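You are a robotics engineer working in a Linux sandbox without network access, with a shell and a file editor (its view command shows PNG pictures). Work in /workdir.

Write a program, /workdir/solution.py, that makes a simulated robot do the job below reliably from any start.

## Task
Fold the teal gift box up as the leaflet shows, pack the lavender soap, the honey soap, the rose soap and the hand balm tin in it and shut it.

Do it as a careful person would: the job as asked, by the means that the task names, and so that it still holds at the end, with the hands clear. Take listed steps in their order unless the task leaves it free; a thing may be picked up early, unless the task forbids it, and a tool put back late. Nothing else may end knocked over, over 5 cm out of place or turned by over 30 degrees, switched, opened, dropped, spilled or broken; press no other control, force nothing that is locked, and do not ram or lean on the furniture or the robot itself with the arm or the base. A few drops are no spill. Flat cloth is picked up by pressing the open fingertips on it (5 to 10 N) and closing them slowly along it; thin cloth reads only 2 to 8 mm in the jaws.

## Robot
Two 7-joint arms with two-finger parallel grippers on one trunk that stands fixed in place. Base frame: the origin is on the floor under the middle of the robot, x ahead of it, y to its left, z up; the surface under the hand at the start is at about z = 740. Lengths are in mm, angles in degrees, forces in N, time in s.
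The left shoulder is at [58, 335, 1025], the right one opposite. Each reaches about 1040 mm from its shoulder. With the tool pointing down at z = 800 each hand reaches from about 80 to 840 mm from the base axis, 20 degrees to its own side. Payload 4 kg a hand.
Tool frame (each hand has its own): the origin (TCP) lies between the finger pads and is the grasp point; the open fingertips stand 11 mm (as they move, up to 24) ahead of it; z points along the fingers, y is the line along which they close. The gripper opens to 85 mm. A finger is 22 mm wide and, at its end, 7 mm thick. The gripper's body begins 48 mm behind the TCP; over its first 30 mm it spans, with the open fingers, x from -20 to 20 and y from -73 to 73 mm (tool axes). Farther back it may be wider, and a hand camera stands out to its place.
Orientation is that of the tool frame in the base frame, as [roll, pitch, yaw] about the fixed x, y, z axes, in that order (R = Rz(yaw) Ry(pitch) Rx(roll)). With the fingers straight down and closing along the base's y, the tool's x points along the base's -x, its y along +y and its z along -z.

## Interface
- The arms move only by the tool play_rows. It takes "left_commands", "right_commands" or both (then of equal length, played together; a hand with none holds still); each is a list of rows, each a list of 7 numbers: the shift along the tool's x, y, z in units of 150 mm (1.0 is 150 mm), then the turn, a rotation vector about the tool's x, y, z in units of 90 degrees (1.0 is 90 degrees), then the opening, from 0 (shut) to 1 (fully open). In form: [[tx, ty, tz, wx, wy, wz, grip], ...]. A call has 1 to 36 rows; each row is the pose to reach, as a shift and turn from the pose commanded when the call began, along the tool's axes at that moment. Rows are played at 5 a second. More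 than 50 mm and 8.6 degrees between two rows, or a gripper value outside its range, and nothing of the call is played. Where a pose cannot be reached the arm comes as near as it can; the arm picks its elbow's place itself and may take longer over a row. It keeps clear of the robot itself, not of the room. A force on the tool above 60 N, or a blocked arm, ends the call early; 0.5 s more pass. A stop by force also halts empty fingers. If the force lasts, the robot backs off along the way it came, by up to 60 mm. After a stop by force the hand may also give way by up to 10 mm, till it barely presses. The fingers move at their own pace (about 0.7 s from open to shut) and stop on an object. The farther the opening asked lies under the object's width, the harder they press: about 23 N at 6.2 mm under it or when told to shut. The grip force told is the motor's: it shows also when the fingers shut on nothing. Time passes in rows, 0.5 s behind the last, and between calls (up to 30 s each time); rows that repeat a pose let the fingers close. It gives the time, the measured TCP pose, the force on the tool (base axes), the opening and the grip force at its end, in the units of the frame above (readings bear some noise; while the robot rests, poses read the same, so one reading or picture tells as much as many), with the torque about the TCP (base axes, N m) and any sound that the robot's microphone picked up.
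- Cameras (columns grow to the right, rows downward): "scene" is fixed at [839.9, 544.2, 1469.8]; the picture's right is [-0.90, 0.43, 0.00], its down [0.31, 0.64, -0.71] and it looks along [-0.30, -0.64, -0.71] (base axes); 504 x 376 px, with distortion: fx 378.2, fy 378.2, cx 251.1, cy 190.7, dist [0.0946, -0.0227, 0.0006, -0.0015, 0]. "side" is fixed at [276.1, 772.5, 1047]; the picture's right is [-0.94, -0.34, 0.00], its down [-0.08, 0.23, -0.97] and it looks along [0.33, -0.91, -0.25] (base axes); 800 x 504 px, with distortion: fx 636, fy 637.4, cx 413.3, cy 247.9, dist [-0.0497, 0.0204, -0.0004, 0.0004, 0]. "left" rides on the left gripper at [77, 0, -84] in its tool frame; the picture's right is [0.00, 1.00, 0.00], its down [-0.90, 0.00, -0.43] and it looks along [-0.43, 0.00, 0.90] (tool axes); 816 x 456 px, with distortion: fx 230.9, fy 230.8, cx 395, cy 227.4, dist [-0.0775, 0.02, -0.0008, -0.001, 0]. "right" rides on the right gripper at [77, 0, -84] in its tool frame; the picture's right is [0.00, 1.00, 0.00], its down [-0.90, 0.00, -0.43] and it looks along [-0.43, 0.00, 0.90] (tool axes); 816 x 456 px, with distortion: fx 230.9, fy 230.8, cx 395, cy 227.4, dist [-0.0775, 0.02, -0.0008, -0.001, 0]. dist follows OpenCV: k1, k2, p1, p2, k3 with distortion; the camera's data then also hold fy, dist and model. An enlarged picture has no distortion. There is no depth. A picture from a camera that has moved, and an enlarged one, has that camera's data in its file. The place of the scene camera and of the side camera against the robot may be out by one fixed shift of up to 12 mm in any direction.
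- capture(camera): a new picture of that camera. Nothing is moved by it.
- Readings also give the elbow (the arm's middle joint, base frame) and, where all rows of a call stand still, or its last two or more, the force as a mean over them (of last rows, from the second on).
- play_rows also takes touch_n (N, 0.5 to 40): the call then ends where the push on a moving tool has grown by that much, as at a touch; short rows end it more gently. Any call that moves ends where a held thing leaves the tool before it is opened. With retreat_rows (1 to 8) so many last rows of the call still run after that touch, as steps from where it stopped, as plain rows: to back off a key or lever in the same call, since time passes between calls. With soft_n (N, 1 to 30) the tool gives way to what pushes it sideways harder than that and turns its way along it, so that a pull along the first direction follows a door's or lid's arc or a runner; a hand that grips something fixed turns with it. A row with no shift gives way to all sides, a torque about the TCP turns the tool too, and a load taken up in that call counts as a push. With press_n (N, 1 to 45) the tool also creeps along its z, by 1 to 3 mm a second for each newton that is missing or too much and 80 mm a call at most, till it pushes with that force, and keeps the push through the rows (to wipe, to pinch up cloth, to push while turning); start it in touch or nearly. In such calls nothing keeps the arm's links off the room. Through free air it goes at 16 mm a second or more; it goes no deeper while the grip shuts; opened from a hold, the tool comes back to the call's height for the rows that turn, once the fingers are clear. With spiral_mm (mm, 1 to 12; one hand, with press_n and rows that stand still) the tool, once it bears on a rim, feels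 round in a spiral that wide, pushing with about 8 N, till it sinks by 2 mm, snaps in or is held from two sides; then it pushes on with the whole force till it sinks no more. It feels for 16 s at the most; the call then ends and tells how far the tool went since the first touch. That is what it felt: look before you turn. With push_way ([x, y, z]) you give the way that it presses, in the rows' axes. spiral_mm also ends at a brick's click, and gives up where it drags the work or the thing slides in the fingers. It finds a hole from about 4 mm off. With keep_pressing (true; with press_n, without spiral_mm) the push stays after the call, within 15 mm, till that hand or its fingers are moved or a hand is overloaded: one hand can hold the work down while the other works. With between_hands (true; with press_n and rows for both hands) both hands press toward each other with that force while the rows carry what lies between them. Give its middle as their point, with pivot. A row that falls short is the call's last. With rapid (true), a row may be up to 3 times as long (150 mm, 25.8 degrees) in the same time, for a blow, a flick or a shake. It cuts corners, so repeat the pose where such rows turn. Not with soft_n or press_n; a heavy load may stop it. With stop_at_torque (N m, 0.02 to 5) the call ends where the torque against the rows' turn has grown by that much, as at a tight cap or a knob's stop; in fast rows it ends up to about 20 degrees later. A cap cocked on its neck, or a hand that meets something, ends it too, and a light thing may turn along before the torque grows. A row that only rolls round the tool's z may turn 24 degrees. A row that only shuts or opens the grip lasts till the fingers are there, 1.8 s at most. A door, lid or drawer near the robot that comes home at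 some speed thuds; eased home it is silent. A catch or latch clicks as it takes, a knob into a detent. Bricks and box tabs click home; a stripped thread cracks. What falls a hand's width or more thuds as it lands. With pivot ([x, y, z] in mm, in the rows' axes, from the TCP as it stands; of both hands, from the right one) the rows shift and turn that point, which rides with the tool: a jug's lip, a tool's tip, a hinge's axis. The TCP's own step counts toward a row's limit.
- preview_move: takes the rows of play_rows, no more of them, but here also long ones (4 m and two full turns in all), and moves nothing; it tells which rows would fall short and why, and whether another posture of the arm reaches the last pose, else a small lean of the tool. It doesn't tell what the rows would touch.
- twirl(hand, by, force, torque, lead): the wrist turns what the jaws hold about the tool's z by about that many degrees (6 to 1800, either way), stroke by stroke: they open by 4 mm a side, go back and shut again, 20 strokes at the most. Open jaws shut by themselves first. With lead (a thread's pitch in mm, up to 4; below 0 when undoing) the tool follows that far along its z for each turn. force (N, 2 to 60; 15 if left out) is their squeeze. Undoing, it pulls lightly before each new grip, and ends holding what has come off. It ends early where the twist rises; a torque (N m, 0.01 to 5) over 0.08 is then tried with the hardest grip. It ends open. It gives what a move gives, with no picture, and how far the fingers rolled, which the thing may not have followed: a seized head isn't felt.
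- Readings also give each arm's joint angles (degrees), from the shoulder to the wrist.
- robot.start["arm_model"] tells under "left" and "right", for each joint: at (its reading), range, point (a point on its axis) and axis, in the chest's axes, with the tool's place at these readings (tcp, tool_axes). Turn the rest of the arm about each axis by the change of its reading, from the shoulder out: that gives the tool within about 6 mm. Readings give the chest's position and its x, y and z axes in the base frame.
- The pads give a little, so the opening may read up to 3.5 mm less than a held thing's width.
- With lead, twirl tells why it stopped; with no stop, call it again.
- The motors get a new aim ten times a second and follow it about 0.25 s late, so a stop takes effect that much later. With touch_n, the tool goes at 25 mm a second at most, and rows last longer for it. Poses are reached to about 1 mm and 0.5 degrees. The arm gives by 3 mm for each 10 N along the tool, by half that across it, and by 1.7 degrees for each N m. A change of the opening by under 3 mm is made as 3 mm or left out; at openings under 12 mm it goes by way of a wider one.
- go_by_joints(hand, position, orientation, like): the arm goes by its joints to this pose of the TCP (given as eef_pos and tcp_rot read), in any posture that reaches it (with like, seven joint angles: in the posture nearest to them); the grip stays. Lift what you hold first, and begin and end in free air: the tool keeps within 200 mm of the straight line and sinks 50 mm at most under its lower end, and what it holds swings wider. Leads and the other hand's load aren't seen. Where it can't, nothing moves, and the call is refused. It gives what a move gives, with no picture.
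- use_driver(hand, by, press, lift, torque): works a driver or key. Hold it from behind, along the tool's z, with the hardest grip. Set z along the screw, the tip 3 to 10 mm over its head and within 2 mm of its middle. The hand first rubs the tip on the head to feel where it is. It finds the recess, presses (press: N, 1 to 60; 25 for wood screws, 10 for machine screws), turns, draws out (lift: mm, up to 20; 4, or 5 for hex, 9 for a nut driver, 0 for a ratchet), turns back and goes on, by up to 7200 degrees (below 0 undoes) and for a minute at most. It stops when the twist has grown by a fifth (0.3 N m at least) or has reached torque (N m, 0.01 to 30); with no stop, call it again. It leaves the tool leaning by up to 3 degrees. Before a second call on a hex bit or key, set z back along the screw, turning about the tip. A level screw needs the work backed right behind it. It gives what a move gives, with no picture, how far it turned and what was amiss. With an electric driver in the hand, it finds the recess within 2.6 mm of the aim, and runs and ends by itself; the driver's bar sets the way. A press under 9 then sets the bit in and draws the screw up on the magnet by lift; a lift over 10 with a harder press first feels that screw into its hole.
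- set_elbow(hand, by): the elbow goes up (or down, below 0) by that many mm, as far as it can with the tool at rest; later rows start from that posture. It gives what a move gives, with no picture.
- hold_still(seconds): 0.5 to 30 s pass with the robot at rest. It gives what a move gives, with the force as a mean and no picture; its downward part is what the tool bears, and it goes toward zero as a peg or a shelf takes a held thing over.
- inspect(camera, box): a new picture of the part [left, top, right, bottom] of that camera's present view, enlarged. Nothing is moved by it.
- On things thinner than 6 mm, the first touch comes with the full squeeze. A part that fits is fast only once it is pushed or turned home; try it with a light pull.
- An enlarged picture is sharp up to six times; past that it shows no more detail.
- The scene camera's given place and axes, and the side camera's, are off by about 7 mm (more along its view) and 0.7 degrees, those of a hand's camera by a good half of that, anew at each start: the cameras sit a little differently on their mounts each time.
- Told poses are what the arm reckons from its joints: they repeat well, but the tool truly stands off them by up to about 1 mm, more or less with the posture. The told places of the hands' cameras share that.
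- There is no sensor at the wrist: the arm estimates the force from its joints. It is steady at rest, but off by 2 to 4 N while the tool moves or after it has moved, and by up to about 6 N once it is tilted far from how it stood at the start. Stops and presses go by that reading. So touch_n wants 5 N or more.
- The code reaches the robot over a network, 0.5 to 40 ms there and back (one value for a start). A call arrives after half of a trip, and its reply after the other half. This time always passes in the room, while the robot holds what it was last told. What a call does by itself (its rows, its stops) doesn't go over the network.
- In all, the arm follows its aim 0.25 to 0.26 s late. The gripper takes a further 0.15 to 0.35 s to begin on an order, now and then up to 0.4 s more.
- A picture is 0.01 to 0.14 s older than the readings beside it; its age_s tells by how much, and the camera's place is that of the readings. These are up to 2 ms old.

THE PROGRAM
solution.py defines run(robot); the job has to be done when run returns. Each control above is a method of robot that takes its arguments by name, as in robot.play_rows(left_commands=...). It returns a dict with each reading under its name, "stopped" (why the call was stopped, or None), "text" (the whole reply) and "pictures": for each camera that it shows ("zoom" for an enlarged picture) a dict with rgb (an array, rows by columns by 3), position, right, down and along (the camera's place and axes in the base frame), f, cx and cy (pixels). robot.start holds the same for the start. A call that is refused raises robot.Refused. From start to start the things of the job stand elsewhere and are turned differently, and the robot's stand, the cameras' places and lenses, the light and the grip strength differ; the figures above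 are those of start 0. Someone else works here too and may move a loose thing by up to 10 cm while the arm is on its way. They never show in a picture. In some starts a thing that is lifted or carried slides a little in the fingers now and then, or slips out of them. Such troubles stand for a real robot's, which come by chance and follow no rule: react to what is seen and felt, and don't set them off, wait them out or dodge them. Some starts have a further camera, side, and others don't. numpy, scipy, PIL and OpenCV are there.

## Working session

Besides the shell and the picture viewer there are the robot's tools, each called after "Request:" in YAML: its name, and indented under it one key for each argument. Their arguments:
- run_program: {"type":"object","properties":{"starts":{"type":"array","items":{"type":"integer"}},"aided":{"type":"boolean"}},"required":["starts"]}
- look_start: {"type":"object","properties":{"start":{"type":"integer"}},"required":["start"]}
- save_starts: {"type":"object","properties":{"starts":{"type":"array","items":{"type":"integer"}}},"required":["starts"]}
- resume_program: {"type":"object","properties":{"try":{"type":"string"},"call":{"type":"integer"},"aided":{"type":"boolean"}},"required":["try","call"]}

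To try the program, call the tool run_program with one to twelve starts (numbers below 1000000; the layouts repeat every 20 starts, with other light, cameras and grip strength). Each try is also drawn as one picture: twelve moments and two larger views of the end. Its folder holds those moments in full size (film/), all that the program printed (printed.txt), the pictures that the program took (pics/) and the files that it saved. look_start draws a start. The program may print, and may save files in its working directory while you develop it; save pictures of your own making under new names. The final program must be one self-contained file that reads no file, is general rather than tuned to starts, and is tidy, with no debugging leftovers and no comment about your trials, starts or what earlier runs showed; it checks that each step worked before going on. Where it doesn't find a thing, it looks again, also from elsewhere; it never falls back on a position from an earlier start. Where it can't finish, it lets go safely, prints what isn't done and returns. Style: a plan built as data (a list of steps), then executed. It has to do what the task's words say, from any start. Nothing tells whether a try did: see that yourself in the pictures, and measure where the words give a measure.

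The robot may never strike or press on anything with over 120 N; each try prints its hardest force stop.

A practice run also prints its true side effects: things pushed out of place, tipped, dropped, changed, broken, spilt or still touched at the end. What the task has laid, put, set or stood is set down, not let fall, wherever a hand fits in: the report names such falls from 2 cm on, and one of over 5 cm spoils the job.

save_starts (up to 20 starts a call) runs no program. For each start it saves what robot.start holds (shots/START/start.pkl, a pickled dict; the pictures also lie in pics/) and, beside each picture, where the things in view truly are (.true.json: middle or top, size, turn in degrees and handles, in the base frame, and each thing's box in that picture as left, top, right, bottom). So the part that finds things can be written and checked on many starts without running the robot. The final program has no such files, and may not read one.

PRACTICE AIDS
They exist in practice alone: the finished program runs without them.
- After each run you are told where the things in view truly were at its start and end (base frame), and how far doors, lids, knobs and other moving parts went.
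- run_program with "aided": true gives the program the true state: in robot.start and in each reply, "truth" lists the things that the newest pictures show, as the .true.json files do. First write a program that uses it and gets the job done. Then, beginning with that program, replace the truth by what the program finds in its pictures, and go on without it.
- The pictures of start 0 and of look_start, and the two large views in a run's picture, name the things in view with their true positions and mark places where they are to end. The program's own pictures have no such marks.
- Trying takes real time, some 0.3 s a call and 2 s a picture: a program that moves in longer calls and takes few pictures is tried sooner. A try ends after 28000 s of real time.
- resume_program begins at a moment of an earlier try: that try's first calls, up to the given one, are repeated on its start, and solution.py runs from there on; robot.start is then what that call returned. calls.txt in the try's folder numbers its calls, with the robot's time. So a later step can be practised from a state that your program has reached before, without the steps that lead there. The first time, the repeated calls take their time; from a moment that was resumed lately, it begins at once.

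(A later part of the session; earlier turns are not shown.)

```bash
cd /workdir; cat src/h_fold.py src/i_plan.py
```

```text
# ---------------------------------------------------------------- folding

Hold = namedtuple("Hold", "role tip camera opening lean newtons")
ON_FLOOR_FROM_BACK = Hold("back", (0, 35, CARD), TO_FRONT, 50, (0, 30), 35)
ON_FLOOR_FROM_FRONT = Hold("front", (0, 0, CARD), TO_ROBOT, 0, (0, -15), 22)
ON_LID = Hold("front", (0, 135, CARD), TO_BACK, 50, (0, -30), 35)
ON_FRONT_WALL = Hold("front", (0, -67.7, 51), TO_FRONT, 0, (0, -28), 20)
STIFFNESS = 1.7  # N for each mm that a hand is aimed sideways into what it touches


def front_angles(wall, top, inner):
    return {"front wall": wall, "wall top": top, "inner wall": inner}


LOCKED = {**front_angles(89.5, 89.5, 90), "near side": 89.5, "far side": 89.5,
          "near front ear": 90, "far front ear": 90}


def bent(name, angle):
    """The angles of the creases when a panel stands at this angle to the table; the inner wall hangs on two."""
    return front_angles(0, angle / 2, angle / 2) if name == "inner wall" else {name: angle}


def sprung(name, angle):
    """The same while it is lifted by its edge. If the front wall may rise a little, the wall top gives first."""
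    wall, inner = np.interp(angle, [0, 33, 37, 50], [0, 11, 7, 0]), np.interp(angle, [0, 33, 37], [0, 11, 15])
    return front_angles(wall, angle - wall - inner, inner) if name == "inner wall" else {name: angle}


def length_of(name):
    panel = PANELS[name]
    return 45.5 if name == "inner wall" else ((panel.outline - panel.hinge[:2]) @ panel.outward[:2]).max()


def free_edge(name, along, angles):
    return outer_face(name, angles, length_of(name), along)[0]


class Folder(Packer):
    """Folds the box. Card springs back, so each crease is bent well past the angle that it is to keep."""

    def __init__(self, robot):
        super().__init__(robot)
        self.held = None

    def let_go(self):
        """Takes the holding hand off the box."""
        if self.held:
            hand, self.held = self.hand(self.held.role), None
            aim = self.arms.aim[hand]
            self.arms.move(hand, aim.shifted(UP * 25).opened(aim.opening + 10 * bool(aim.opening)), mm=8)
            self.arms.sync(hand)
            self.arms.move(hand, self.arms.aim[hand].raised(100))

    def back_off(self):
        """Frees both hands, wherever a step has left them."""
        if self.arms.carrying:
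            self.put_back()
        for hand in HANDS:
            if not (self.held and hand == self.hand(self.held.role)):
                self.arms.sync(hand)
                self.arms.grip(hand, min(self.arms.width(hand) + 12, 85))
                aim = self.arms.aim[hand]
                self.arms.move(hand, aim.shifted(-np.clip(TABLE + 110 - aim.tip[2], 0, 80) * aim.R[:, 2]), mm=12)
        self.let_go()

    def hold(self, hold):
        """Presses the box on the table with one hand and keeps it so; with None, leaves it alone."""
        if hold == self.held:
            return
        self.let_go()
        if hold is None:
            return
        hand = self.hand(hold.role)
        self.step_aside(HANDS[hand == "left"])

        def above(height):
            return self.pose(hold.tip + UP * height, hold.camera, hold.opening, hold.lean)

        self.travel(hand, above(100 - hold.tip[2]))
        self.look()
        self.arms.go(hand, above(100 - hold.tip[2]), above(16), mm=25)
        if not self.arms.touch(hand, -UP * 26):
            raise Trouble("there is nothing under the holding hand")
        self.held = hold
        self.arms.press(hand, -UP, hold.newtons, [self.arms.aim[hand]] * 6, keep_pressing=True)
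        self.look()

    def brace(self, push):
        """Lets the holding hand lean against a push that the box is about to get."""
        hand = self.hand(self.held.role)
        spare = self.arms.force(hand) * [1, 1, 0] - push
        leaning = self.arms.aim[hand].shifted(spare / STIFFNESS)
        self.arms.press(hand, -UP, self.held.newtons, [leaning] * 4, keep_pressing=True)

    def lifted(self, name):
        """The angle between a panel and the table."""
        return sum(self.box.angles[own] for own in (front_angles(0, 0, 0) if name == "inner wall" else [name]))

    def lift(self, role, name, along, camera, newtons, last):
        """Lifts a lying panel by the friction of one finger's pad on its edge, so that fingers can get behind it."""
        hand, outward = self.hand(role), PANELS[name].outward
        inward = self.box.way(*-outward)

        def pad(angle, push, height):
            edge = free_edge(name, along, sprung(name, angle)) - push * outward
            edge[2] += height - free_edge(name, along, sprung(name, first))[2]
            return self.pose(edge - 30 * (outward * cos(6) - UP * sin(6)), camera, 60, 6 * outward[:2])

        if self.lifted(name) >= 10:
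            return
        for gap, off_table in ((4, 0.3), (7, -3)):
            first = max(self.lifted(name), 0)
            self.brace(8 * inward)
            self.travel(hand, pad(first, -gap, 7))
            self.unsure = tuple(bent(name, 0))
            self.arms.touch(hand, -UP * 13, 5, 1)
            level = self.arms.aim[hand].tip[2] - pad(first, 0, 0).tip[2]
            low = min(level, 2.5) - 1.7 if level > -2.5 else off_table
            self.arms.move(hand, pad(first, -gap, low))
            idle = self.arms.force(hand)
            self.arms.move(hand, pad(first, 12, low), mm=2.5)
            felt = (idle - self.arms.force(hand)) @ inward
            push = 12 + np.clip((newtons - felt) / STIFFNESS, -5, 7)
            self.arms.move(hand, pad(first, push, low), mm=2)
            self.arms.move(hand, *[pad(angle, np.interp(angle, [0, 20, 50], [push, push, 8]), low)
                                   for angle in span(first + 1.5, last, 3)])
            self.arms.wait(1)
            self.arms.move(hand, pad(last, -12, low), pad(last, -12, low).raised(100), mm=15)
            self.box = self.box.folded(bent(name, 15))
            self.look()
            if self.lifted(name) >= 7:
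                return
        raise Trouble("the %s slipped off the finger" % name)

    def get_behind(self, hand, name, along):
        """Puts the shut fingers behind a lifted panel and raises it to 55 degrees."""
        outward, first = PANELS[name].outward, self.lifted(name)

        def behind(angle, gap):
            edge = free_edge(name, along, bent(name, angle))
            return self.pose(edge + (11 + gap) * outward - UP * 11, outward[:2]).raised(1)

        self.travel(hand, behind(first, 10))
        self.unsure = tuple(bent(name, 0))
        self.arms.move(hand, *[behind(angle, -3) for angle in span(first, max(first, 55), 4)], mm=5)

    def fold_up(self, role, name, along, over, dwell, wanted):
        """Stands a lifted panel up and bends it over to the angle `over`."""
        hand, panel, length = self.hand(role), PANELS[name], length_of(name)
        hinge = panel.hinge * [1, 1, 0] + along * abs(panel.outward[[1, 0, 2]])
        height = length * sin(55)

        def at(out, z):
            return self.pose(hinge + (out + 11) * panel.outward + UP * z, panel.outward[:2])

        self.get_behind(hand, name, along)
        if over < 120:
            sweep = [at(CARD / 2 + height / np.tan(np.radians(over)), height)]
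        else:
            low = CARD - 0.2 + length * sin(over)
            sweep = [at(-0.6 * length, low), at(length * cos(over) - 7, low)]
        self.arms.move(hand, at(CARD / 2, height), *sweep, mm=4)
        self.arms.wait(dwell)
        self.arms.move(hand, self.arms.aim[hand].shifted(UP * 12), at(-5, length + 12), at(25, length + 45), mm=10)
        self.check({name: wanted})

    def turn_in(self, role, name, over, wanted):
        """Swings an ear of a standing side in across the end of the floor."""
        hand, panel = self.hand(role), PANELS[name]
        across = np.sign(panel.hinge[0])
        front = role == "front"

        def push(angle, gap=0.0):
            point, normal = outer_face(name, {panel.parent: 90, name: angle}, 42 if front else 37)
            return self.against((vec(*point[:2], 9), normal), (across, 0) if front else TO_ROBOT,
                                front * np.interp(angle, [0, 70], [0, 14]) * normal[:2], gap)

        first = min(self.box.angles[name] - 15, 60) if self.box.angles[name] > 40 else -28
        self.travel(hand, push(first, 8))
        self.unsure = (name,)
        self.arms.move(hand, *[push(angle) for angle in span(first, over, 9)], mm=12)
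        self.arms.wait(3)
        self.arms.move(hand, *[push(angle) for angle in span(over - 12, 62, 14)], push(62).raised(95), mm=15)
        self.check({name: wanted})

    def raise_front(self):
        """Rolls the front wall up against the ears, with the wall top and the inner wall bent after it."""
        hand = self.hand("front")

        def fingers(edge):
            return self.pose(edge + vec(0, -11, 0), TO_FRONT)

        def on_inner(wall, bend, out):
            return outer_face("inner wall", front_angles(wall, bend, bend), out)[0]

        self.get_behind(hand, "inner wall", 0)
        self.arms.move(hand, *[fingers(on_inner(wall, 45, 31)) for wall in span(0, 90, 6)], mm=7)
        self.arms.wait(3)
        back = [fingers(on_inner(wall, bend, 31)) for wall, bend in zip(span(85, 45, 8), span(42, 18, 4.8))]
        self.arms.move(hand, *back, fingers(vec(0, -150, 110)), mm=12)
        self.box = self.box.folded(front_angles(50, 35, 4))
        self.check({"front wall": (30, 50, 92)})

    def astride(self, inside, height, opening, wall=90):
        """The pose with a finger on either side of the front wall; its place is given as if that stood upright."""
        R, t = folds_of({"front wall": wall - 90})["front wall"]
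        return self.pose(R @ vec(0, inside - opening / 2, height) + t, TO_ROBOT, opening, (0, wall - 90))

    def tuck_front(self):
        """Folds the inner wall down over the ears; one that has been down before is taken between both fingers."""
        hand = self.hand("front")
        wall, top, inner = (self.box.angles[name] for name in front_angles(0, 0, 0))

        def push(wall, top, gap=0.0):
            return self.against(outer_face("inner wall", front_angles(wall, top, inner), 28), TO_ROBOT,
                                gap=gap, opening=60, finger=TO_BACK)

        def bend(angle):
            (_, inside, height), _ = outer_face("inner wall", front_angles(90, 90, angle),
                                                np.interp(angle, [0, 45, 70], [26, 28, 38]))
            return self.astride(inside, height, inside + 68 + np.interp(angle, [0, 10, 30], [26, 22, 0]))

        again = inner > 30
        if again:
            way = [self.astride(-35, 42, 33, angle) for angle in span(wall - 10, 90, 5)]
        else:
            way = [push(wall - 8, top - 7, 10), *[push(angle, top) for angle in span(wall, 90, 5)],
                   *[push(90, angle) for angle in span(top, 90 - inner, 7.5)]]
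        self.travel(hand, way[0].shifted(-40 * way[0].R[:, 2]), 110)
        self.unsure = tuple(front_angles(0, 0, 0))
        self.arms.move(hand, *way, mm=8)
        self.arms.move(hand, *[bend(angle) for angle in span(30 if again else 5, 70, 5) for _ in (0, 1)], mm=8)
        self.seat_tabs(hand, 22 if again else 10)
        self.check_front(82)

    def seat_tabs(self, hand, draw):
        """Pinches the inner wall against the ears and draws it down, so that its tabs find their slots."""
        for low in (12, 9, 15):
            self.arms.move(hand, *[self.astride(-42, low, 26)] * 2, self.astride(-46, low, 22), mm=3)
            self.arms.move(hand, *[self.astride(-57 - 7 * t, low + 7 * t, 0) for t in np.linspace(0, 1, 12)])
            if self.arms.grip(hand, 0) < 12:
                self.arms.move(hand, self.arms.aim[hand].shifted(-UP * draw), mm=3)
                break
        self.arms.grip(hand, 30)
        self.arms.move(hand, self.arms.aim[hand].raised(70), mm=15)

    def check_front(self, least):
        self.arms.go(self.hand("front"), self.pose((0, -150, 110), TO_ROBOT))
        self.box = self.box.folded(LOCKED)
        self.check({"front wall": (least, 90, 98)})

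    def lock_front(self):
        """Presses on the wall top until the tabs click into the floor; where they miss, tucks the wall in anew."""
        hand = self.hand("front")
        for number, newtons in enumerate((26, 35, 44)):
            if number or self.box.angles["front wall"] < 82:
                self.tuck_front()
            self.travel(hand, self.pose((0, -61, 66), TO_ROBOT), 66)
            self.arms.touch(hand, -UP * 20)
            self.arms.press(hand, -UP, newtons, [self.arms.aim[hand]] * 8)
            self.arms.move(hand, self.arms.aim[hand].shifted(UP * 30), mm=10)
            self.arms.sync(hand)
            if self.arms.clicks:
                self.box, self.firm = self.box.folded(LOCKED), tuple(LOCKED)
                return
            self.check_front(30)
        raise Trouble("the tabs did not click")

    def raise_back(self):
        """Lifts the lid by a wing until the fingers fit under it, then pushes the back wall upright."""
        hand = self.hand("back")

        def on_wing(wall, opening, away=0.0):
            lid = np.interp(wall, [0, 15], [0, 9])
            point, normal = outer_face("lid", {"back wall": wall, "lid": lid}, 76, 96)
            pose = self.pose(point - 16.4 * normal, TO_FRONT, opening, (0, 28 - wall - lid))
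            return pose.shifted(-away * pose.R[:, 2])

        def under_lid(wall):
            return self.against(outer_face("lid", {"back wall": wall}, 102), TO_FRONT,
                                (0, np.interp(wall, [40, 90], [50, 30])))

        self.unsure = ("back wall",)
        if self.box.angles["back wall"] < 12:
            self.travel(hand, on_wing(0, 56, 70))
            self.arms.go(hand, on_wing(0, 56), mm=20)
            self.arms.grip(hand, 0)
            self.arms.move(hand, *[on_wing(wall, 0) for wall in span(2.5, 42.5, 2.5)], mm=10)
            self.arms.wait(2)
            self.arms.move(hand, *[on_wing(wall, 0) for wall in span(38, 20, 3)], mm=12)
            self.arms.grip(hand, 56)
            self.arms.move(hand, on_wing(20, 56, 55), mm=25)
        behind = under_lid(9).shifted(self.box.way(0, 60, 0))
        self.arms.go(hand, behind.raised(150), behind, under_lid(9), mm=30)
        self.arms.move(hand, *[under_lid(wall) for wall in span(12, 99, 3)], mm=10)
        self.arms.wait(3)
        self.arms.move(hand, *[under_lid(wall) for wall in span(93, 36, 6)], mm=20)
        self.arms.move(hand, self.arms.aim[hand].shifted(self.box.way(0, 70, 0)))
        self.box, self.firm = self.box.folded({"lid": 2}), (*LOCKED, "lid")
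        self.check({"back wall": (28, 44, 95)})

    def shut(self):
        """Brings the lid over with one hand while the other steers its flap in behind the inner wall."""
        hand, helper = self.hand("back"), self.hand("front")
        heel = vec(0, 67.5, 32)

        def on_lid(wall, lid, gap=0.0):
            face = outer_face("lid", {"back wall": wall, "lid": lid}, np.interp(wall + lid, [60, 100], [102, 74]))
            if lid <= 55:
                return self.against(face, TO_ROBOT, (0, 45), gap, 85, TO_FRONT).raised(42)
            lean = np.degrees(np.arcsin((face[0] - heel) @ face[1] / 85)) + 90 - lid
            return self.pose(heel + 42.5 * vec(0, -cos(lean), sin(lean)), TO_ROBOT, 85, (0, lean))

        def on_flap(lid, flap, gap=0.0):
            out = np.interp(lid, [64, 78], [32, 13])
            point, normal = outer_face("flap", {"back wall": 90, "lid": lid, "flap": flap}, out)
            return self.pose(point + gap * normal - 11 * vec(0, cos(28), sin(28)), TO_FRONT, 0, (0, -28))

        def draw_back(*shifts):
            self.arms.move(helper, *[self.arms.aim[helper].shifted(self.box.way(*by)) for by in shifts], mm=8)
            self.arms.sync(helper)

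        first, bend = self.box.angles["back wall"] - 8, np.clip(self.box.angles["lid"], 6, 46)
        self.travel(hand, on_lid(first, bend - 6, 15).shifted(self.box.way(0, 40, 0)), 130)
        self.unsure = ("back wall", "lid", "flap")
        self.arms.move(hand, *[on_lid(wall, bend) for wall in span(first, 88, 5)],
                       *[on_lid(90, lid) for lid in span(bend + 4, 50, 4)], mm=12)
        self.held = None
        draw_back((0, -14, 10), (0, -50, 20))
        self.arms.move(hand, *[on_lid(90, lid) for lid in span(52, 60, 2)], mm=12)
        self.arms.go(helper, on_flap(60, 45, 10).shifted(self.box.way(0, -30, 0)), on_flap(60, 45, 10), mm=25)
        self.arms.move(helper, *[on_flap(60, flap) for flap in span(50, 114, 6)], mm=8)
        lids = span(61, 78, 1)
        self.arms.together({hand: [on_lid(90, lid) for lid in lids],
                            helper: [on_flap(lid, np.interp(lid, [72, 78], [114, 106])) for lid in lids]})
        draw_back((0, -15, 4), (0, -100, 30))
        self.arms.move(hand, *[on_lid(90, lid) for lid in span(80, 91, 1)], mm=12)
        self.arms.wait(6)
        self.arms.move(hand, self.arms.aim[hand].shifted(self.box.way(0, 6, 10)), mm=2)
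        self.arms.move(hand, self.arms.aim[hand].shifted(self.box.way(0, 70, 100)), mm=12)
        self.arms.wait(4)
        self.box = self.box.folded({"back wall": 89, "flap": 87, "near back ear": 90, "far back ear": 90})
        self.check({"lid": (84, 91, 100)})

    def clear_hands(self):
        """Raises both hands well over the box."""
        self.arms.together({hand: [self.arms.aim[hand].raised(220)] for hand in HANDS})
# ---------------------------------------------------------------- the plan

Step = namedtuple("Step", "what hold action arguments", defaults=[()])
SIDE_UP, EAR_IN, WING_UP, FLAP_UP = (72, 83, 97), (62, 80, 100), (78, 89, 102), (40, 52, 72)
TRIES = 4

PLAN = [
    Step("find the things", None, Folder.survey),
    Step("make room for the box", None, Folder.make_room),
    Step("lay the blank square", None, Folder.square_up),
    Step("keep the room free", None, Folder.keep_room),
    Step("lift the near side", ON_FLOOR_FROM_BACK, Folder.lift, ("front", "near side", -25, TO_FRONT, 20, 35)),
    Step("lift the far side", ON_FLOOR_FROM_BACK, Folder.lift, ("front", "far side", -25, TO_FRONT, 20, 35)),
    Step("fold the far side up", ON_FLOOR_FROM_BACK, Folder.fold_up, ("front", "far side", -25, 153, 3, SIDE_UP)),
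    Step("fold the near side up", ON_FLOOR_FROM_BACK, Folder.fold_up, ("front", "near side", -25, 153, 3, SIDE_UP)),
    Step("turn the near front ear in", ON_FLOOR_FROM_BACK, Folder.turn_in, ("front", "near front ear", 145, EAR_IN)),
    Step("turn the far front ear in", ON_FLOOR_FROM_BACK, Folder.turn_in, ("front", "far front ear", 145, EAR_IN)),
    Step("lift the inner wall", ON_FLOOR_FROM_BACK, Folder.lift, ("front", "inner wall", 0, AWAY, 9, 62)),
    Step("fold the front wall up", ON_FLOOR_FROM_BACK, Folder.raise_front),
    Step("fold the inner wall down", ON_FLOOR_FROM_BACK, Folder.tuck_front),
    Step("press its tabs home", ON_FLOOR_FROM_BACK, Folder.lock_front),
    Step("turn the far back ear in", ON_FRONT_WALL, Folder.turn_in, ("back", "far back ear", 150, EAR_IN)),
    Step("turn the near back ear in", ON_FRONT_WALL, Folder.turn_in, ("back", "near back ear", 150, EAR_IN)),
    Step("lift the near wing", ON_LID, Folder.lift, ("back", "near wing", 6, TO_BACK, 20, 45)),
    Step("lift the far wing", ON_LID, Folder.lift, ("back", "far wing", 6, TO_BACK, 20, 45)),
    Step("fold the far wing up", ON_LID, Folder.fold_up, ("back", "far wing", 19, 155, 5, WING_UP)),
    Step("fold the near wing up", ON_LID, Folder.fold_up, ("back", "near wing", 19, 155, 5, WING_UP)),
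    Step("lift the flap", ON_LID, Folder.lift, ("back", "flap", 55, AWAY, 20, 45)),
    Step("fold the flap up", ON_LID, Folder.fold_up, ("back", "flap", 45, 100, 1, FLAP_UP)),
    Step("fold the back wall up", ON_FLOOR_FROM_FRONT, Folder.raise_back),
    Step("pack the lavender soap", None, Folder.pack, ("lavender soap",)),
    Step("pack the honey soap", None, Folder.pack, ("honey soap",)),
    Step("pack the rose soap", None, Folder.pack, ("rose soap",)),
    Step("pack the hand balm tin", None, Folder.pack, ("hand balm tin",)),
    Step("shut the lid", ON_FRONT_WALL, Folder.shut),
    Step("take the hands away", None, Folder.clear_hands),
]


def attempt(folder, what, *actions):
    """Runs the actions; tells whether they all worked."""
    try:
        for action in actions:
            action()
    except (Trouble, folder.robot.Refused, np.linalg.LinAlgError, cv2.error) as trouble:
        print("Could not %s: %s." % (what, trouble))
        return False
    return True


def carry_out(folder, step):
    """Tries a step, freeing the hands after each miss; tells whether it worked in the end."""
    for _ in range(TRIES):
        if attempt(folder, step.what, lambda: folder.hold(step.hold), lambda: step.action(folder, *step.arguments)):
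            return True
        attempt(folder, "back off", folder.back_off)
    return False


def run(robot):
    folder = Folder(robot)
    for number, step in enumerate(PLAN):
        if not carry_out(folder, step):
            attempt(folder, "take the hands away", folder.clear_hands)
            print("Not done: %s." % "; ".join(rest.what for rest in PLAN[number:-1] or [step]))
            return
    print("Done: the box is folded, packed and shut.")
```

```bash
cd /workdir; cat src/g_items.py; cat dev/mk.sh; ls dev; cat dev/x7.py
```

```text
# ---------------------------------------------------------------- handling the items

WORK_AREA = [(-175, -205, 0), (175, -205, 0), (175, 380, 0), (-175, 380, 0)]
DRAG_POINTS = [[(0, -145, 0), (0, 257, 0)], [(-126, 0, 0), (126, 0, 0)],
               [(126, -90, 0), (-116, 190, 0)], [(-126, -90, 0), (116, 190, 0)]]
SLOTS = [(-44, 28), (44, 28), (-44, -24), (44, -24)]
GRIP_HEIGHT, CARRY_HEIGHT, OVER_WALLS = 8.5, 40, 72


def rim(middle, yaw, length, width):
    """Points all round a rectangle on the table."""
    t = np.linspace(-0.5, 0.5, 21)
    sides = [side for end in (-0.5, 0.5) for side in (np.c_[t, 0 * t + end, 0 * t], np.c_[0 * t + end, t, 0 * t])]
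    return middle + (np.vstack(sides) * [length, width, 0]) @ turn(UP, yaw).T


class Packer(Bench):
    """Makes room for the box, lays it square and packs it."""

    def __init__(self, robot):
        super().__init__(robot)
        self.trail = []

    def slide_path(self):
        """Places of the blank on its way to the goal, kept off the leaflet."""
        middle, start = vec(0, 40, 0), Box(self.box.centre, self.box.yaw, self.goal.mirror)
        limit = max(self.leaflet - 30, start.outline()[:, 0].max())
        places = []
        for t in np.linspace(0, 1, 25):
            box = start.moved(turned=t * wrap(self.goal.yaw - start.yaw))
            box = box.moved((1 - t) * start.at(middle) + t * self.goal.at(middle) - box.at(middle))
            places.append(box.moved(vec(min(0.0, limit - box.outline()[:, 0].max()), 0, 0)))
        return places

    def make_room(self):
        """Chooses where the box is to be folded and moves the items that would be in the way."""
        mirror = 1 if abs(wrap(self.box.yaw)) < 90 else -1
        self.goal = Box((min(self.leaflet - 232, 510), -30 * mirror, TABLE), 90 - 90 * mirror, mirror)
        self.box = Box(self.box.centre, self.box.yaw, mirror)
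        corners = np.vstack([box.outline() for box in self.slide_path()] + [self.goal.at(WORK_AREA)])
        area = cv2.convexHull(corners[:, :2].astype(np.float32))

        def clearance(place):
            return -cv2.pointPolygonTest(area, (float(place[0]), float(place[1])), True)

        for name in ITEMS:
            place = self.items[name].place
            if clearance(place) < 42:
                beside = vec(self.goal.centre[0] + 55, 385 * np.sign(place[1]), TABLE)
                spots = table_grid(beside, (95, 115), 10).reshape(-1, 3)
                free = [spot for spot in spots if clearance(spot) > 52
                        and all(np.linalg.norm(spot - other) > 100 for other in self.other_places(name))]
                if not free:
                    raise Trouble("there is no room for the %s" % name)
                self.park(name, min(free, key=lambda spot: np.linalg.norm(spot - place)))

    def keep_room(self):
        """Looks at the items once more and moves those that have got into the way."""
        views = self.overlook()
        for name in ITEMS:
            seen = self.spot(name, views, self.items[name].place, (120, 120), 4)
            if seen.score > SURE:
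                self.items[name] = seen
        self.make_room()

    def park(self, name, spot):
        """Moves an item to a free spot on the table."""
        hand = self.fetch(name)
        R = turn(UP, 90 * SIDE[hand]) @ DOWN
        self.carry(hand, Pose.at_tip(spot + UP * CARRY_HEIGHT, R, self.arms.aim[hand].opening))
        self.set_down(hand, TABLE)
        self.items[name] = Sighting(spot, 0.0, 1.0)

    def square_up(self):
        """Slides the flat blank to its goal under the fingertips of both hands."""
        for _ in range(6):
            path = [box for box in self.slide_path() if abs(wrap(box.yaw - self.box.yaw)) < 46]
            if np.linalg.norm(self.box.centre - self.goal.centre) < 14 and abs(wrap(self.box.yaw - self.goal.yaw)) < 3:
                return
            halfway = path[len(path) // 2]
            pair = max(DRAG_POINTS, key=lambda pair: abs(unit(np.diff(halfway.at(pair), axis=0)[0])[1]))
            points = dict(zip(HANDS, sorted(pair, key=lambda point: -halfway.at(point)[1])))

            def finger(hand, box, height):
                taut = UP * height + (path.index(box) / len(path)) * 3 * unit(points[hand] - np.mean(pair, axis=0))
                return Pose.at_tip(box.at(points[hand] + taut), DOWN, 0)

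            self.arms.together({hand: [self.arms.aim[hand].raised(110), finger(hand, path[0], 110)] for hand in HANDS})
            self.box = path[0]
            self.look()
            if np.linalg.norm(self.box.centre - path[0].centre) > 8:
                continue
            self.arms.together({hand: [finger(hand, path[0], 8)] for hand in HANDS}, mm=20)
            rows = {hand: [finger(hand, box, 8) for box in path[:1] * 8 + path] for hand in HANDS}
            if not self.arms.play(rows, press_n=9):
                raise Trouble("the blank does not slide")
            self.arms.together({hand: [self.arms.aim[hand].raised(110)] for hand in HANDS}, mm=25)
            self.box = path[-1]
            self.look()
        raise Trouble("the blank does not lie square")

    def by_box(self, name, margin=90):
        """Whether an item lies in the folded box, or so near it that a hand has to mind the walls."""
        x, y, _ = self.box.local(self.items[name].place)
        return self.box.angles["front wall"] > 45 and abs(x) < 101 + margin and abs(y) < 66 + margin

    def hand_for(self, name):
        if name in self.dropped and self.by_box(name):
            return self.dropped[name]
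        return "left" if self.items[name].place[1] > 0 else "right"

    def grip_axes(self, hand, name):
        """The tool's axes for taking an item: by its ends, with the fingers clear of its neighbours."""
        (place, yaw, _), item, now = self.items[name], ITEMS[name], self.arms.aim[hand]
        walls = [rim(self.box.centre, self.box.yaw, 198, 122)] if self.by_box(name) else []
        obstacles = np.vstack(walls + [rim(seen.place, seen.yaw, *ITEMS[other][:2])
                                       for other, seen in self.items.items() if other != name])
        there = name in self.dropped and np.linalg.norm((now.p - place)[:2]) < 120
        usual = SIDE[hand] * lean_and_yaw(hand, now.R)[1] if there else 90

        def cost(R):
            across, along, _ = abs((obstacles - place) @ R).T
            room = np.hypot(np.maximum(across - 11, 0), np.maximum(abs(along - item.length / 2 - 12) - 8, 0)).min()
            camera = place + 77 * R[:, 0]
            twist = SIDE[hand] * lean_and_yaw(hand, R)[1]
            return (abs(twist - usual) + 1000 * (not 30 < twist < 275) + 15 * max(0, 15 - room)
                    + 3 * max(0, camera[0] - self.leaflet + 60) * (abs(camera[1]) < abs(place[1]) + 20)
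                    + 2 * max(0, place[0] - 77 * R[0, 0] - 760))

        yaws = np.arange(0, 360, 15) if item.length == item.width else (yaw - 90, yaw + 90)
        return min((turn(UP, yaw) @ DOWN for yaw in yaws), key=cost)

    def locate(self, name):
        """Brings a hand over the item, with its camera above it, and measures where it lies."""
        for _ in range(5):
            place, hand = self.items[name].place, self.hand_for(name)
            R = self.grip_axes(hand, name)
            hover = Pose(place - (15 if self.by_box(name) else 50) * R[:, 0] + UP * 110, R, 85).within_reach(hand)
            height = 100 if max(self.box.angles.values()) < 20 else 200
            far = np.linalg.norm((hover.p - self.arms.aim[hand].p)[:2]) > 120
            way = [pose.raised(height).within_reach(hand) for pose in (self.arms.aim[hand], hover) if far]
            self.arms.go(hand, *way, hover)
            views = self.views(hand)
            rough = self.spot(name, views, place, (130, 130), 2.5, np.arange(0, 180, 10))
            fine = self.spot(name, views, rough.place, (6, 6), 1, rough.yaw + np.arange(-8, 9, 2))
            near = np.linalg.norm(fine.place - place) < 25
            if fine.score > (FAINT if near else SURE):
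                self.items[name] = fine
                if near:
                    return hand
            else:
                self.find(name, self.overlook())
        raise Trouble("the %s is not to be found" % name)

    def fetch(self, name):
        """Picks an item up; returns the hand that holds it."""
        hand, item = self.locate(name), ITEMS[name]
        R = min((self.grip_axes(hand, name) @ turn(UP, half) for half in (0, 180)),
                key=lambda R: abs(R - self.arms.aim[hand].R).sum())
        spare, height = (8, OVER_WALLS) if self.by_box(name) else (15, CARRY_HEIGHT)
        grasp = Pose.at_tip(self.items[name].place + UP * GRIP_HEIGHT, R, item.length).opened(item.length + spare)
        self.arms.go(hand, grasp.shifted(UP * height).within_reach(hand), mm=25)
        if self.arms.touch(hand, grasp.p - self.arms.aim[hand].p, 10, 4):
            raise Trouble("the fingers met something at the %s" % name)
        self.arms.carrying, self.trail = (hand, name), []
        self.arms.grip(hand, item.length - 12)
        self.arms.move(hand, self.arms.aim[hand].shifted(UP * (height - GRIP_HEIGHT)), mm=12)
        self.check_grip()
        return hand

    def has_item(self):
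        hand, name = self.arms.carrying
        return abs(self.arms.width(hand) - ITEMS[name].length + 1.5) < 5

    def check_grip(self):
        if not self.has_item():
            raise Trouble("the %s is not in the fingers" % self.arms.carrying[1])

    def carry(self, hand, *poses):
        for pose in poses:
            self.trail.append(self.arms.aim[hand])
            self.arms.go(hand, pose.within_reach(hand), mm=30)
            self.check_grip()

    def put_back(self):
        """Takes what is still in the fingers back the way it came and sets it down."""
        hand, name = self.arms.carrying
        if self.has_item():
            if self.trail:
                lifted = self.arms.aim[hand].raised(self.trail[-1].tip[2] - TABLE)
                self.arms.move(hand, lifted, *self.trail[::-1], mm=25)
            self.trail = []
            self.set_down(hand, TABLE)
        else:
            self.dropped[name] = hand
        self.arms.carrying, last = None, self.arms.measured(hand)
        self.items[name] = Sighting(vec(*last.tip[:2], TABLE), heading(last.R[:, 1]), 0.0)

    def set_down(self, hand, surface):
        """Lowers what the hand carries until it rests, and lets it go."""
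        self.check_grip()
        name = self.arms.carrying[1]
        height = self.arms.measured(hand).tip[2] - surface - GRIP_HEIGHT
        self.arms.move(hand, self.arms.aim[hand].shifted(-UP * max(0.0, height - 26)), mm=12)
        self.arms.touch(hand, -UP * (min(height, 26) + 4))
        if self.arms.measured(hand).tip[2] > surface + GRIP_HEIGHT + 12:
            raise Trouble("something is in the way of the %s" % name)
        self.arms.grip(hand, ITEMS[name].length + 7)
        self.arms.carrying = None
        self.arms.move(hand, self.arms.aim[hand].raised(OVER_WALLS), mm=15)

    def pack(self, name):
        """Puts an item into the box, in the row on the side that it comes from."""
        other = HANDS[self.hand_for(name) == "left"]
        self.step_aside(other, 100 * (self.role(other) == "front"))
        hand = self.fetch(name)
        opening, side = self.arms.aim[hand].opening, self.box.local(self.items[name].place)[1]
        free = [slot for slot in SLOTS if all(np.linalg.norm(self.box.local(place)[:2] - slot) > 30
                                              for place in self.other_places(name))]
        slot = min(free, key=lambda slot: abs(slot[1] - side))
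        camera, height = TO_FRONT if self.role(hand) == "back" else TO_BACK, self.arms.aim[hand].tip[2] - TABLE
        if self.role(hand) == "back":
            lane = [self.pose((160, y, height), AWAY, opening) for y in (340, 40)]
        else:
            lane = [self.pose((slot[0], -150, height), camera, opening)]
        if not self.by_box(name, 0):
            self.carry(hand, *(lane[-1:] if self.by_box(name) else lane))
        self.look()
        above = self.pose((*slot, OVER_WALLS), camera, ITEMS[name].length).opened(opening)
        self.carry(hand, self.arms.aim[hand].raised(OVER_WALLS + 4), above)
        self.set_down(hand, TABLE + CARD)
        self.items[name] = self.spot(name, self.views(hand), self.box.at((*slot, 0)), (12, 12), 1.5,
                                     self.box.yaw + np.arange(-15, 16, 5))
        if self.items[name].score < FAINT:
            raise Trouble("the %s is not to be seen in the box" % name)
#!/bin/bash
# mk.sh final | mk.sh 'python settings' [state file]
cd /workdir
python - "$@" <<'P'
import glob,sys
s='\n\n'.join(open(f).read().strip('\n')+'\n' for f in sorted(glob.glob('src/[a-z]_*.py')))
if sys.argv[1:]!=['final']:
    s+=open('dev/wrap.py').read()
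    for a in sys.argv[1:]: s+=(open(a).read() if a.endswith(('.txt','.py')) else a)+'\n'+'_RS.append(RESUME)\n'*a.endswith('.txt')
open('solution.py','w').write(s); compile(s,'solution.py','exec')
P
core.py
dbg.py
dry.py
fr.py
l.sh
lib.py
lib0.py
m.py
mk.sh
ortho_starts.py
p.sh
solution_068.py
solution_074.py
t1.py
t2.py
t3.py
t4.py
v1.py
v2.py
v3.py
v4.py
v5.py
wrap.py
x1.py
x2.py
x3.py
x4.py
x5.py
x6.py
x7.py
_dinit0=Folder.__init__
def _dinit7(J,robot):
    _dinit0(J,robot); J.held=None; J.box=Box((524,29,740),181.1,-1,J.box.angles)
    for h in HANDS: J.arms.aim[h]=J.arms.measured(h)
Folder.__init__=_dinit7
```

```bash
cd /workdir; ls runs/074_start606 runs/074_start606/film | head -40; cat runs/074_start606/printed.txt; cut -c1-200 runs/074_start606/calls.txt | sed -n 60,135p
```

```text
runs/074_start606:
calls.txt
film
film.png
pics
printed.txt
solution.py

runs/074_start606/film:
00_0s.png
01_13s.png
02_27s.png
03_46s.png
04_61s.png
05_81s.png
06_102s.png
07_119s.png
08_140s.png
09_168s.png
10_187s.png
11_220s.png
Could not lift the near side: a move was cut short: out of reach.
Could not lift the near side: a move was cut short: out of reach.
Could not lift the near side: a move was cut short: out of reach.
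Could not lift the near side: a move was cut short: out of reach.
Not done: lift the near side; lift the far side; fold the far side up; fold the near side up; turn the near front ear in; turn the far front ear in; lift the inner wall; fold the front wall up; fold the inner wall down; press its tabs home; turn the far back ear in; turn the near back ear in; lift the near wing; lift the far wing; fold the far wing up; fold the near wing up; lift the flap; fold the flap up; fold the back wall up; pack the lavender soap; pack the honey soap; pack the rose soap; pack the hand balm tin; shut the lid.
60 103.2 s capture
61 105.2 s play_rows
62 105.2 s capture
63 105.3 s capture
64 105.3 s capture
65 107.5 s play_rows
66 108.2 s play_rows
67 111.9 s play_rows
68 112.6 s play_rows
69 112.7 s capture
70 112.7 s capture
71 114.4 s play_rows
72 117.0 s play_rows
73 119.3 s play_rows
74 119.3 s capture
75 119.3 s capture
76 120.8 s play_rows
77 128.6 s play_rows
78 129.5 s play_rows
79 130.2 s play_rows
80 131.5 s play_rows
81 132.4 s play_rows
82 139.8 s play_rows
83 140.9 s play_rows
84 140.9 s capture
85 141.0 s capture
86 142.6 s play_rows
87 145.2 s play_rows
88 146.9 s play_rows
89 147.0 s capture
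90 147.0 s capture
91 148.5 s play_rows
92 156.2 s play_rows
93 157.4 s play_rows
94 158.1 s play_rows
95 159.4 s play_rows
96 160.5 s play_rows
97 167.6 s play_rows
98 169.2 s play_rows
99 169.2 s capture
100 169.3 s capture
101 171.1 s play_rows
102 173.8 s play_rows
103 175.5 s play_rows
104 175.5 s capture
105 175.6 s capture
106 177.0 s play_rows
107 184.7 s play_rows
108 186.1 s play_rows
109 186.8 s play_rows
110 188.1 s play_rows
111 189.1 s play_rows
112 196.4 s play_rows
113 197.1 s play_rows
114 198.7 s play_rows
115 198.7 s capture
116 198.8 s capture
117 200.4 s play_rows
118 201.2 s play_rows
119 203.8 s play_rows
120 205.5 s play_rows
121 205.6 s capture
122 205.6 s capture
123 207.0 s play_rows
124 214.8 s play_rows
125 215.9 s play_rows
126 216.7 s play_rows
127 218.0 s play_rows
128 218.9 s play_rows
129 220.0 s play_rows
```

View /workdir/runs/074_start606/film.png

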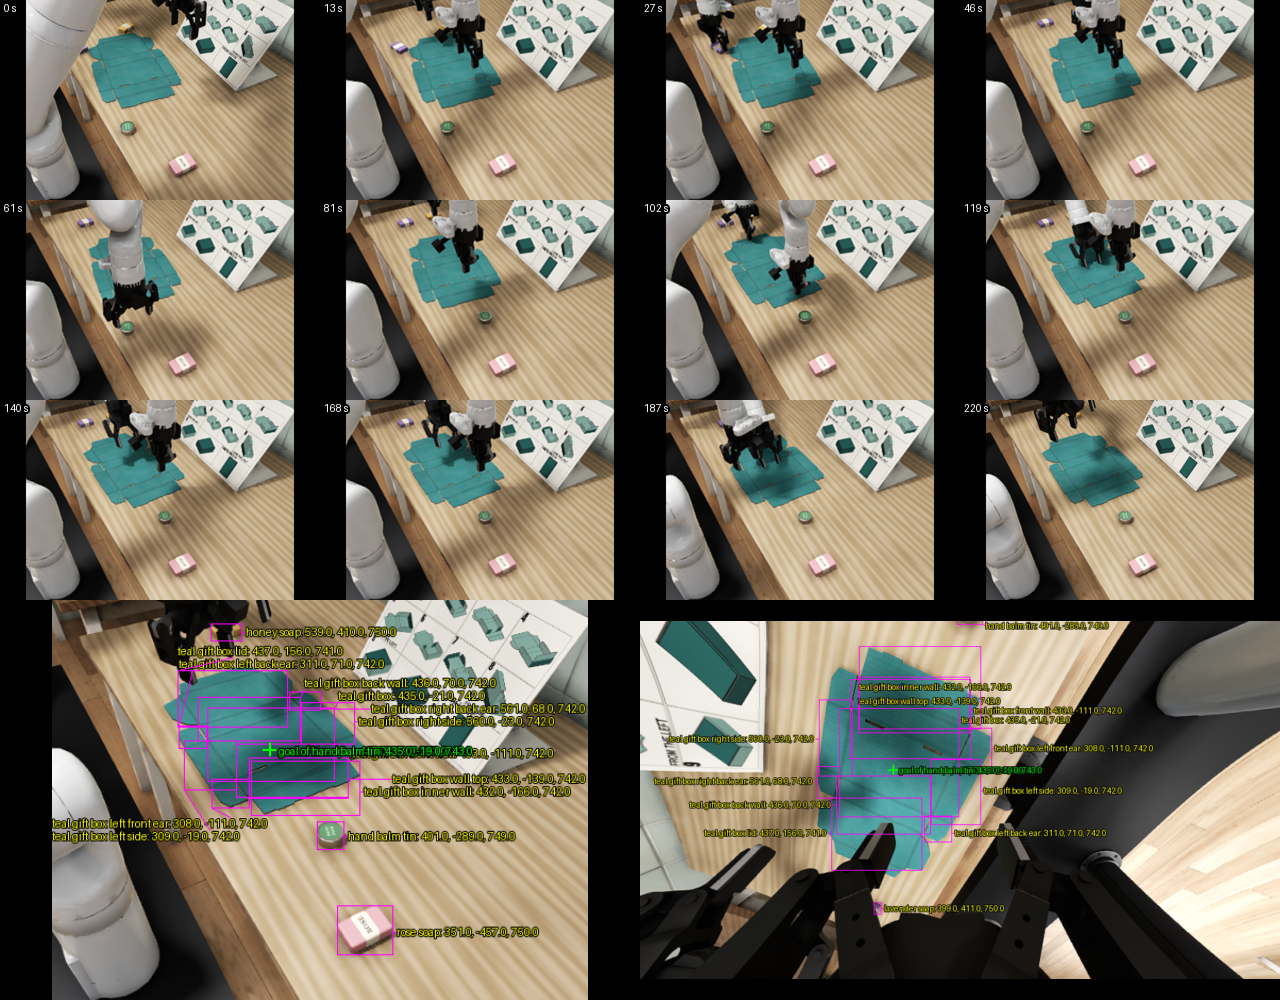

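```bash
cd /workdir; cat dev/wrap.py; cat dev/l.sh; cat src/a_base.py; ls runs/074_start606/pics | head -50; cut -c1-200 runs/074_start606/calls.txt | sed -n 1,60p | tr '\n' ';'
```

```text
# ======== debug wrapper
import pickle as _pk, traceback as _tb, time as _time
_print=print
def print(*a,**k):
    with open('log.txt','a') as f: _print(*a,file=f)
    if str(a[0]).lstrip().startswith(('TROUBLE','Not done','Done','Could','^')): _print(*a)
TRUTH={}; _N=[0]; VERB=[False]; SNAP=[False]
def _truth(r):
    for t in r.get('truth',[]) or []: TRUTH[t['name'].replace('teal gift box ','')]=t
def _short(n): return ''.join(w[0] for w in n.split())+'g'*n.endswith('wing') if ' ' in n else n[:3]
class _Spy:
    def __init__(s,r): s._r=r; s.start=r.start; s.Refused=r.Refused; s.n=0; s.last=r.start; s.stop=0
    def __getattr__(s,k):
        def f(**kw):
            r=getattr(s._r,k)(**kw); s.n+=1; _truth(r)
            if k in('capture','inspect'): s.pic=r; return r
            s.last=r
            for h in HANDS:
                j=r[h+'_joint angles']
                if max(abs(j[6]),abs(j[4]),abs(j[2]),abs(j[0]))>166 or abs(j[5])>110 or j[3]>140:
                    if (_STEP[0],h) not in _JW: _JW.add((_STEP[0],h)); print('   joints',h,np.round(j).astype(int).tolist(),'#%d'%s.n)
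            odd=[l[:170] for l in r['text'].split('\n') if not l.startswith(('chest','left_','right_','t:')) and 'joints allow' not in l and 'changed by as much as was asked' not in l and l.strip()]
            hs=[h for h in HANDS if h+'_commands' in kw or kw.get('hand')==h]
            big=[h for h in hs if np.linalg.norm(r[h+'_wrist_force'])>25 and 'press_n' not in kw]
            if VERB[0] or (odd and not (len(odd)==1 and 'touch' in odd[0])) or big:
                o=f"   #{s.n} t={r['t']:.0f}"
                for h in hs:
                    p=vec(*r[h+'_eef_pos']); R=Rotation.from_euler('xyz',r[h+'_tcp_rot'],degrees=True).as_matrix()
                    p=p+R[:,2]*finger_reach(r[h+'_grip_width']); b=JOB[0].box if JOB else None
                    o+=f" {h[0].upper()}{np.round(b.local(p) if b else p,1).tolist()} F{np.round(r[h+'_wrist_force']).astype(int).tolist()} w{r[h+'_grip_width']:.0f}".replace(', ',' ')
                print(o,'|'.join(odd))
            if SNAP[0] and k=='play_rows': snap(JOB[0],'c',*FILM_AT)
            return r
        return f
JOB=[]; _JW=set()
def _tname(n,mirror):
    if n=='flap': return 'lid flap'
    n=n.replace('near ','left ' if mirror>0 else 'right ').replace('far ','right ' if mirror>0 else 'left ')
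    return n.replace('wing','lid wing')
def _report(J,tag):
    b=J.box; t=TRUTH.get('teal gift box'); o=f'  {tag} #{J.robot.n} at {np.round(b.centre[:2]).tolist()} {b.yaw:.1f}'
    if t: o+=f" err {np.round(b.centre[:2]-t['centre'][:2],1).tolist()} {wrap(b.yaw-t['yaw']):.1f}"+(f" TILT {t['tilt']}" if t['tilt'] else '')
    for n,a in b.angles.items():
        tr=TRUTH.get(_tname(n,b.mirror),{}).get('now')
        key=(round(a/3),None if tr is None else round(tr/3))
        if _LAST.get(n,(0,0))!=key and (abs(a)>1 or abs(tr or 0)>1): o+=f" {_short(n)}={a:.0f}"+('' if tr is None else f'/{tr:.0f}')
        _LAST[n]=key
    print(o.replace(', ',' '))
_LAST={}
def snap(J,tag,at=(0,0,30),mm=420,cam='side'):
    if not RESUME and 'side' not in J.robot.start['pictures']: cam='scene'
    pic=J.robot.start['pictures'].get(cam) or _CAM.get(cam)
    if pic is None:
        try: pic=_CAM[cam]=J.robot.capture(camera=cam)['pictures'][cam]
        except J.robot.Refused: return snap(J,tag,at,mm,'scene')
    P=J.box.at(at); u,v=View(cam,pic).project(P); H,W=pic['rgb'].shape[:2]
    w=min(W,mm*pic['f']/np.linalg.norm(P-pic['position'])); h=w*H/W
    u=np.clip(u,w/2,W-w/2); v=np.clip(v,h/2,H-h/2)
    r=J.robot.inspect(camera=cam,box=[int(u-w/2),int(v-h/2),int(u+w/2),int(v+h/2)])
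    cv2.imwrite('z%03d_%s.png'%(J.robot.n,tag),r['pictures']['zoom']['rgb'][...,::-1])
    if 'truth' in r and tag=='c': print('      true',' '.join('%s=%.0f'%(_short(n),t) for n in PANELS for t in [TRUTH.get(_tname(n,J.box.mirror),{}).get('now')] if t is not None and abs(t-_PREV.get(n,0))>1.5 and _PREV.update({n:t}) is None))
    elif 'truth' in r: _report(J,'snap '+tag)
_CAM={}; _PREV={}
_look=Bench.look; _views=Bench.views
def _dviews(J,*c):
    J._v=_views(J,*c); return J._v
def _dlook(J,*a,**k):
    prior=J.box; loose=J.unsure
    try: return _look(J,*a,**k)
    finally:
        _report(J,'look(%s)'%','.join(_INL)); _INL.clear()
        _pk.dump((prior.centre,prior.yaw,prior.mirror,prior.angles,loose,J.mounts,J.robot.n,dict(TRUTH),J.box.centre,J.box.yaw,J.box.angles),open('look%03d.pkl'%J.robot.n,'wb'))
Bench.look=_dlook; Bench.views=_dviews
_fo=fit_outline; _INL=[]
def fit_outline(*a):
    u,e=_fo(*a); _INL.append('%d/%d'%((abs(e)<1.5).sum(),len(e))); return u,e
_spot=spot_item
def spot_item(views,item,middle,reach,*a):
    r=_spot(views,item,middle,reach,*a); n=[k for k,v in [*ITEMS.items(),*UPTURNED.items()] if v is item][0]; t=TRUTH.get(n)
    if reach[0]!=130 or r.score<.5: print(f"  spot {n[:4]} {np.round(r.place[:2]).tolist()} {r.yaw:.0f} s={r.score:.2f}"+(f" err {np.round(r.place[:2]-t['centre'][:2]).tolist()} {wrap(r.yaw-t['yaw'],180):.0f} z{t['centre'][2]:.0f} tilt{t['tilt']}" if t else ''))
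    return r
def _state(J):
    d={k:v for k,v in vars(J).items() if k not in('robot','arms','_v')}
    def plain(v):
        if isinstance(v,Box): return 'Box(%r,%r,%r,%r)'%(v.centre.tolist(),v.yaw,v.mirror,{k:float(x) for k,x in v.angles.items()})
        if isinstance(v,Pose): return 'Pose(%r,np.array(%r),%r)'%(v.p.tolist(),v.R.tolist(),v.opening)
        if isinstance(v,Sighting): return 'Sighting(vec(*%r),%r,%r)'%(v.place.tolist(),float(v.yaw),float(v.score))
        if isinstance(v,np.ndarray): return 'np.array(%r)'%v.tolist()
        if isinstance(v,list): return '['+','.join(map(plain,v))+']'
        if isinstance(v,dict): return '{'+','.join('%r:%s'%(k,plain(x)) for k,x in v.items())+'}'
        if isinstance(v,(np.floating,float)): return 'float(%r)'%str(v)
        return repr(v)
    return '(%s,%s)'%(plain(d),plain(J.arms.aim))
_init=Folder.__init__
def _dinit(J,robot):
    _init(J,robot); JOB.append(J)
    if RESUME:
        vars(J).update(RESUME[2][0]); J.arms.aim=RESUME[2][1]; robot.n=RESUME[1]
Folder.__init__=_dinit
_carry=carry_out
def carry_out(J,st):
    i=_PLAN.index(st); _STEP[0]=i
    print(f"[{i}] {st.what} #{J.robot.n} t={J.robot.last['t']:.0f} wall={_time.time()-_T0:.0f}")
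    open('state%02d_%d.txt'%(i,J.robot.n),'w').write('RESUME=(%d,%d,%s)\n'%(i,J.robot.n,_state(J)))
    VERB[0]=i in VERBOSE_STEPS or i in FILM_STEPS; SNAP[0]=i in FILM_STEPS
    r=_carry(J,st)
    if i in SNAP_STEPS: snap(J,'s%02d'%i)
    return r
_attempt=attempt
def attempt(J,what,*a):
    try: ok=_attempt(J,what,*a)
    except Exception:
        print('TROUBLE crash '+_tb.format_exc()[-700:]); raise
    if not ok:
        print('   ^ step %d call #%d'%(_STEP[0],J.robot.n))
        if J.box and not QUIET: snap(J,'fail')
    return ok
_T0=_time.time(); RESUME=None; VERBOSE_STEPS=(); FILM_STEPS=(); FILM_AT=((0,-60,40),260); SNAP_STEPS=(); LAST_STEP=99; _STEP=[0]; QUIET=False
_run=run; _RS=[]
def run(robot):
    global PLAN,_PLAN,RESUME
    RESUME=min(_RS,key=lambda r:sum(np.linalg.norm(r[2][1][h].p-robot.start[h+'_eef_pos']) for h in HANDS)) if robot.start['t']>0 else None
    _PLAN=PLAN; PLAN=PLAN[RESUME[0] if RESUME else 0:LAST_STEP+1]
    robot=_Spy(robot); _truth(robot.start)
    return _run(robot)
#!/bin/bash
# l.sh RUNGLOB FROMSTEP [TOSTEP]: part of the log
for r in /workdir/runs/$1; do echo "== $(basename $r)"; awk -v a=${2:-0} -v b=${3:-99} '/^\[[0-9]+\]/{n=substr($1,2)+0} n>=a&&n<=b' $r/log.txt | cut -c1-${C:-210} | grep -v '^  snap s[0-9]* #[0-9]* at [^=]*$'; done
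"""Folds the teal gift box, packs the three soaps and the tin in it and shuts it.

Box frame: the origin is on the table under the middle of the box's floor, X runs across the box
away from the robot, Y toward the lid, Z up. The "back" hand is the one on the lid's side.
Lengths are in mm, angles in degrees, forces in N.
"""
import re
from collections import namedtuple

import cv2
import numpy as np
from scipy.spatial.transform import Rotation

HANDS = ("left", "right")
SIDE = {"left": 1, "right": -1}
UP = np.array([0.0, 0.0, 1.0])
DOWN = np.diag([-1.0, 1.0, -1.0])
TABLE = 740.0


class Trouble(Exception):
    """Something did not go as it should."""


# ---------------------------------------------------------------- geometry

def vec(*values):
    return np.array(values, float)


def unit(v):
    return np.asarray(v, float) / np.linalg.norm(v)


def sin(degrees):
    return np.sin(np.radians(degrees))


def cos(degrees):
    return np.cos(np.radians(degrees))


def turn(axis, degrees):
    x, y, z = unit(axis)
    cross = np.array([[0, -z, y], [z, 0, -x], [-y, x, 0]])
    return np.eye(3) + sin(degrees) * cross + (1 - cos(degrees)) * cross @ cross


def heading(v):
    return np.degrees(np.arctan2(v[1], v[0]))


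def level(degrees):
    """The horizontal unit vector with this heading."""
    return vec(cos(degrees), sin(degrees), 0)


def wrap(degrees, period=360.0):
    return (degrees + period / 2) % period - period / 2


def span(first, last, step):
    """Values from first to last, both included, at most `step` apart."""
    return np.linspace(first, last, int(np.ceil(abs(last - first) / step)) + 1)


000_left.json
000_left.png
000_right.json
000_right.png
000_scene.json
000_scene.png
000_side.json
000_side.png
002_left.json
002_left.png
003_right.json
003_right.png
004_scene.json
004_scene.png
007_left.json
007_left.png
008_right.json
008_right.png
011_left.json
011_left.png
012_right.json
012_right.png
015_left.json
015_left.png
029_left.json
029_left.png
043_right.json
043_right.png
058_left.json
058_left.png
059_right.json
059_right.png
064_left.json
064_left.png
065_right.json
065_right.png
067_left.json
067_left.png
068_right.json
068_right.png
073_left.json
073_left.png
074_right.json
074_right.png
076_left.json
076_left.png
077_right.json
077_right.png
078_scene.json
078_scene.png
1 2.1 s play_rows;2 2.1 s capture;3 2.1 s capture;4 2.2 s capture;5 7.7 s play_rows;6 7.7 s capture;7 7.7 s capture;8 12.9 s play_rows;9 12.9 s capture;10 13.0 s capture;11 22.4 s play_rows;12 22.4 s capture;13 23.6 s play_rows;14 26.1 s play_rows;15 27.5 s play_rows;16 28.6 s play_rows;17 31.9 s play_rows;18 32.6 s play_rows;19 37.0 s play_rows;20 38.5 s play_rows;21 40.0 s play_rows;22 41.9 s play_rows;23 41.9 s capture;24 43.1 s play_rows;25 45.6 s play_rows;26 47.0 s play_rows;27 48.1 s play_rows;28 49.6 s play_rows;29 50.3 s play_rows;30 55.0 s play_rows;31 56.1 s play_rows;32 57.7 s play_rows;33 61.0 s play_rows;34 61.0 s capture;35 62.3 s play_rows;36 63.0 s play_rows;37 65.9 s play_rows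;38 67.2 s play_rows;39 68.4 s play_rows;40 69.9 s play_rows;41 70.6 s play_rows;42 75.1 s play_rows;43 76.2 s play_rows;44 77.7 s play_rows;45 80.9 s play_rows;46 80.9 s capture;47 80.9 s capture;48 82.8 s play_rows;49 89.9 s play_rows;50 91.4 s play_rows;51 91.5 s capture;52 91.5 s capture;53 92.6 s play_rows;54 92.6 s capture;55 92.7 s capture;56 94.5 s play_rows;57 101.6 s play_rows;58 103.1 s play_rows;59 103.2 s capture;60 103.2 s capture;
```

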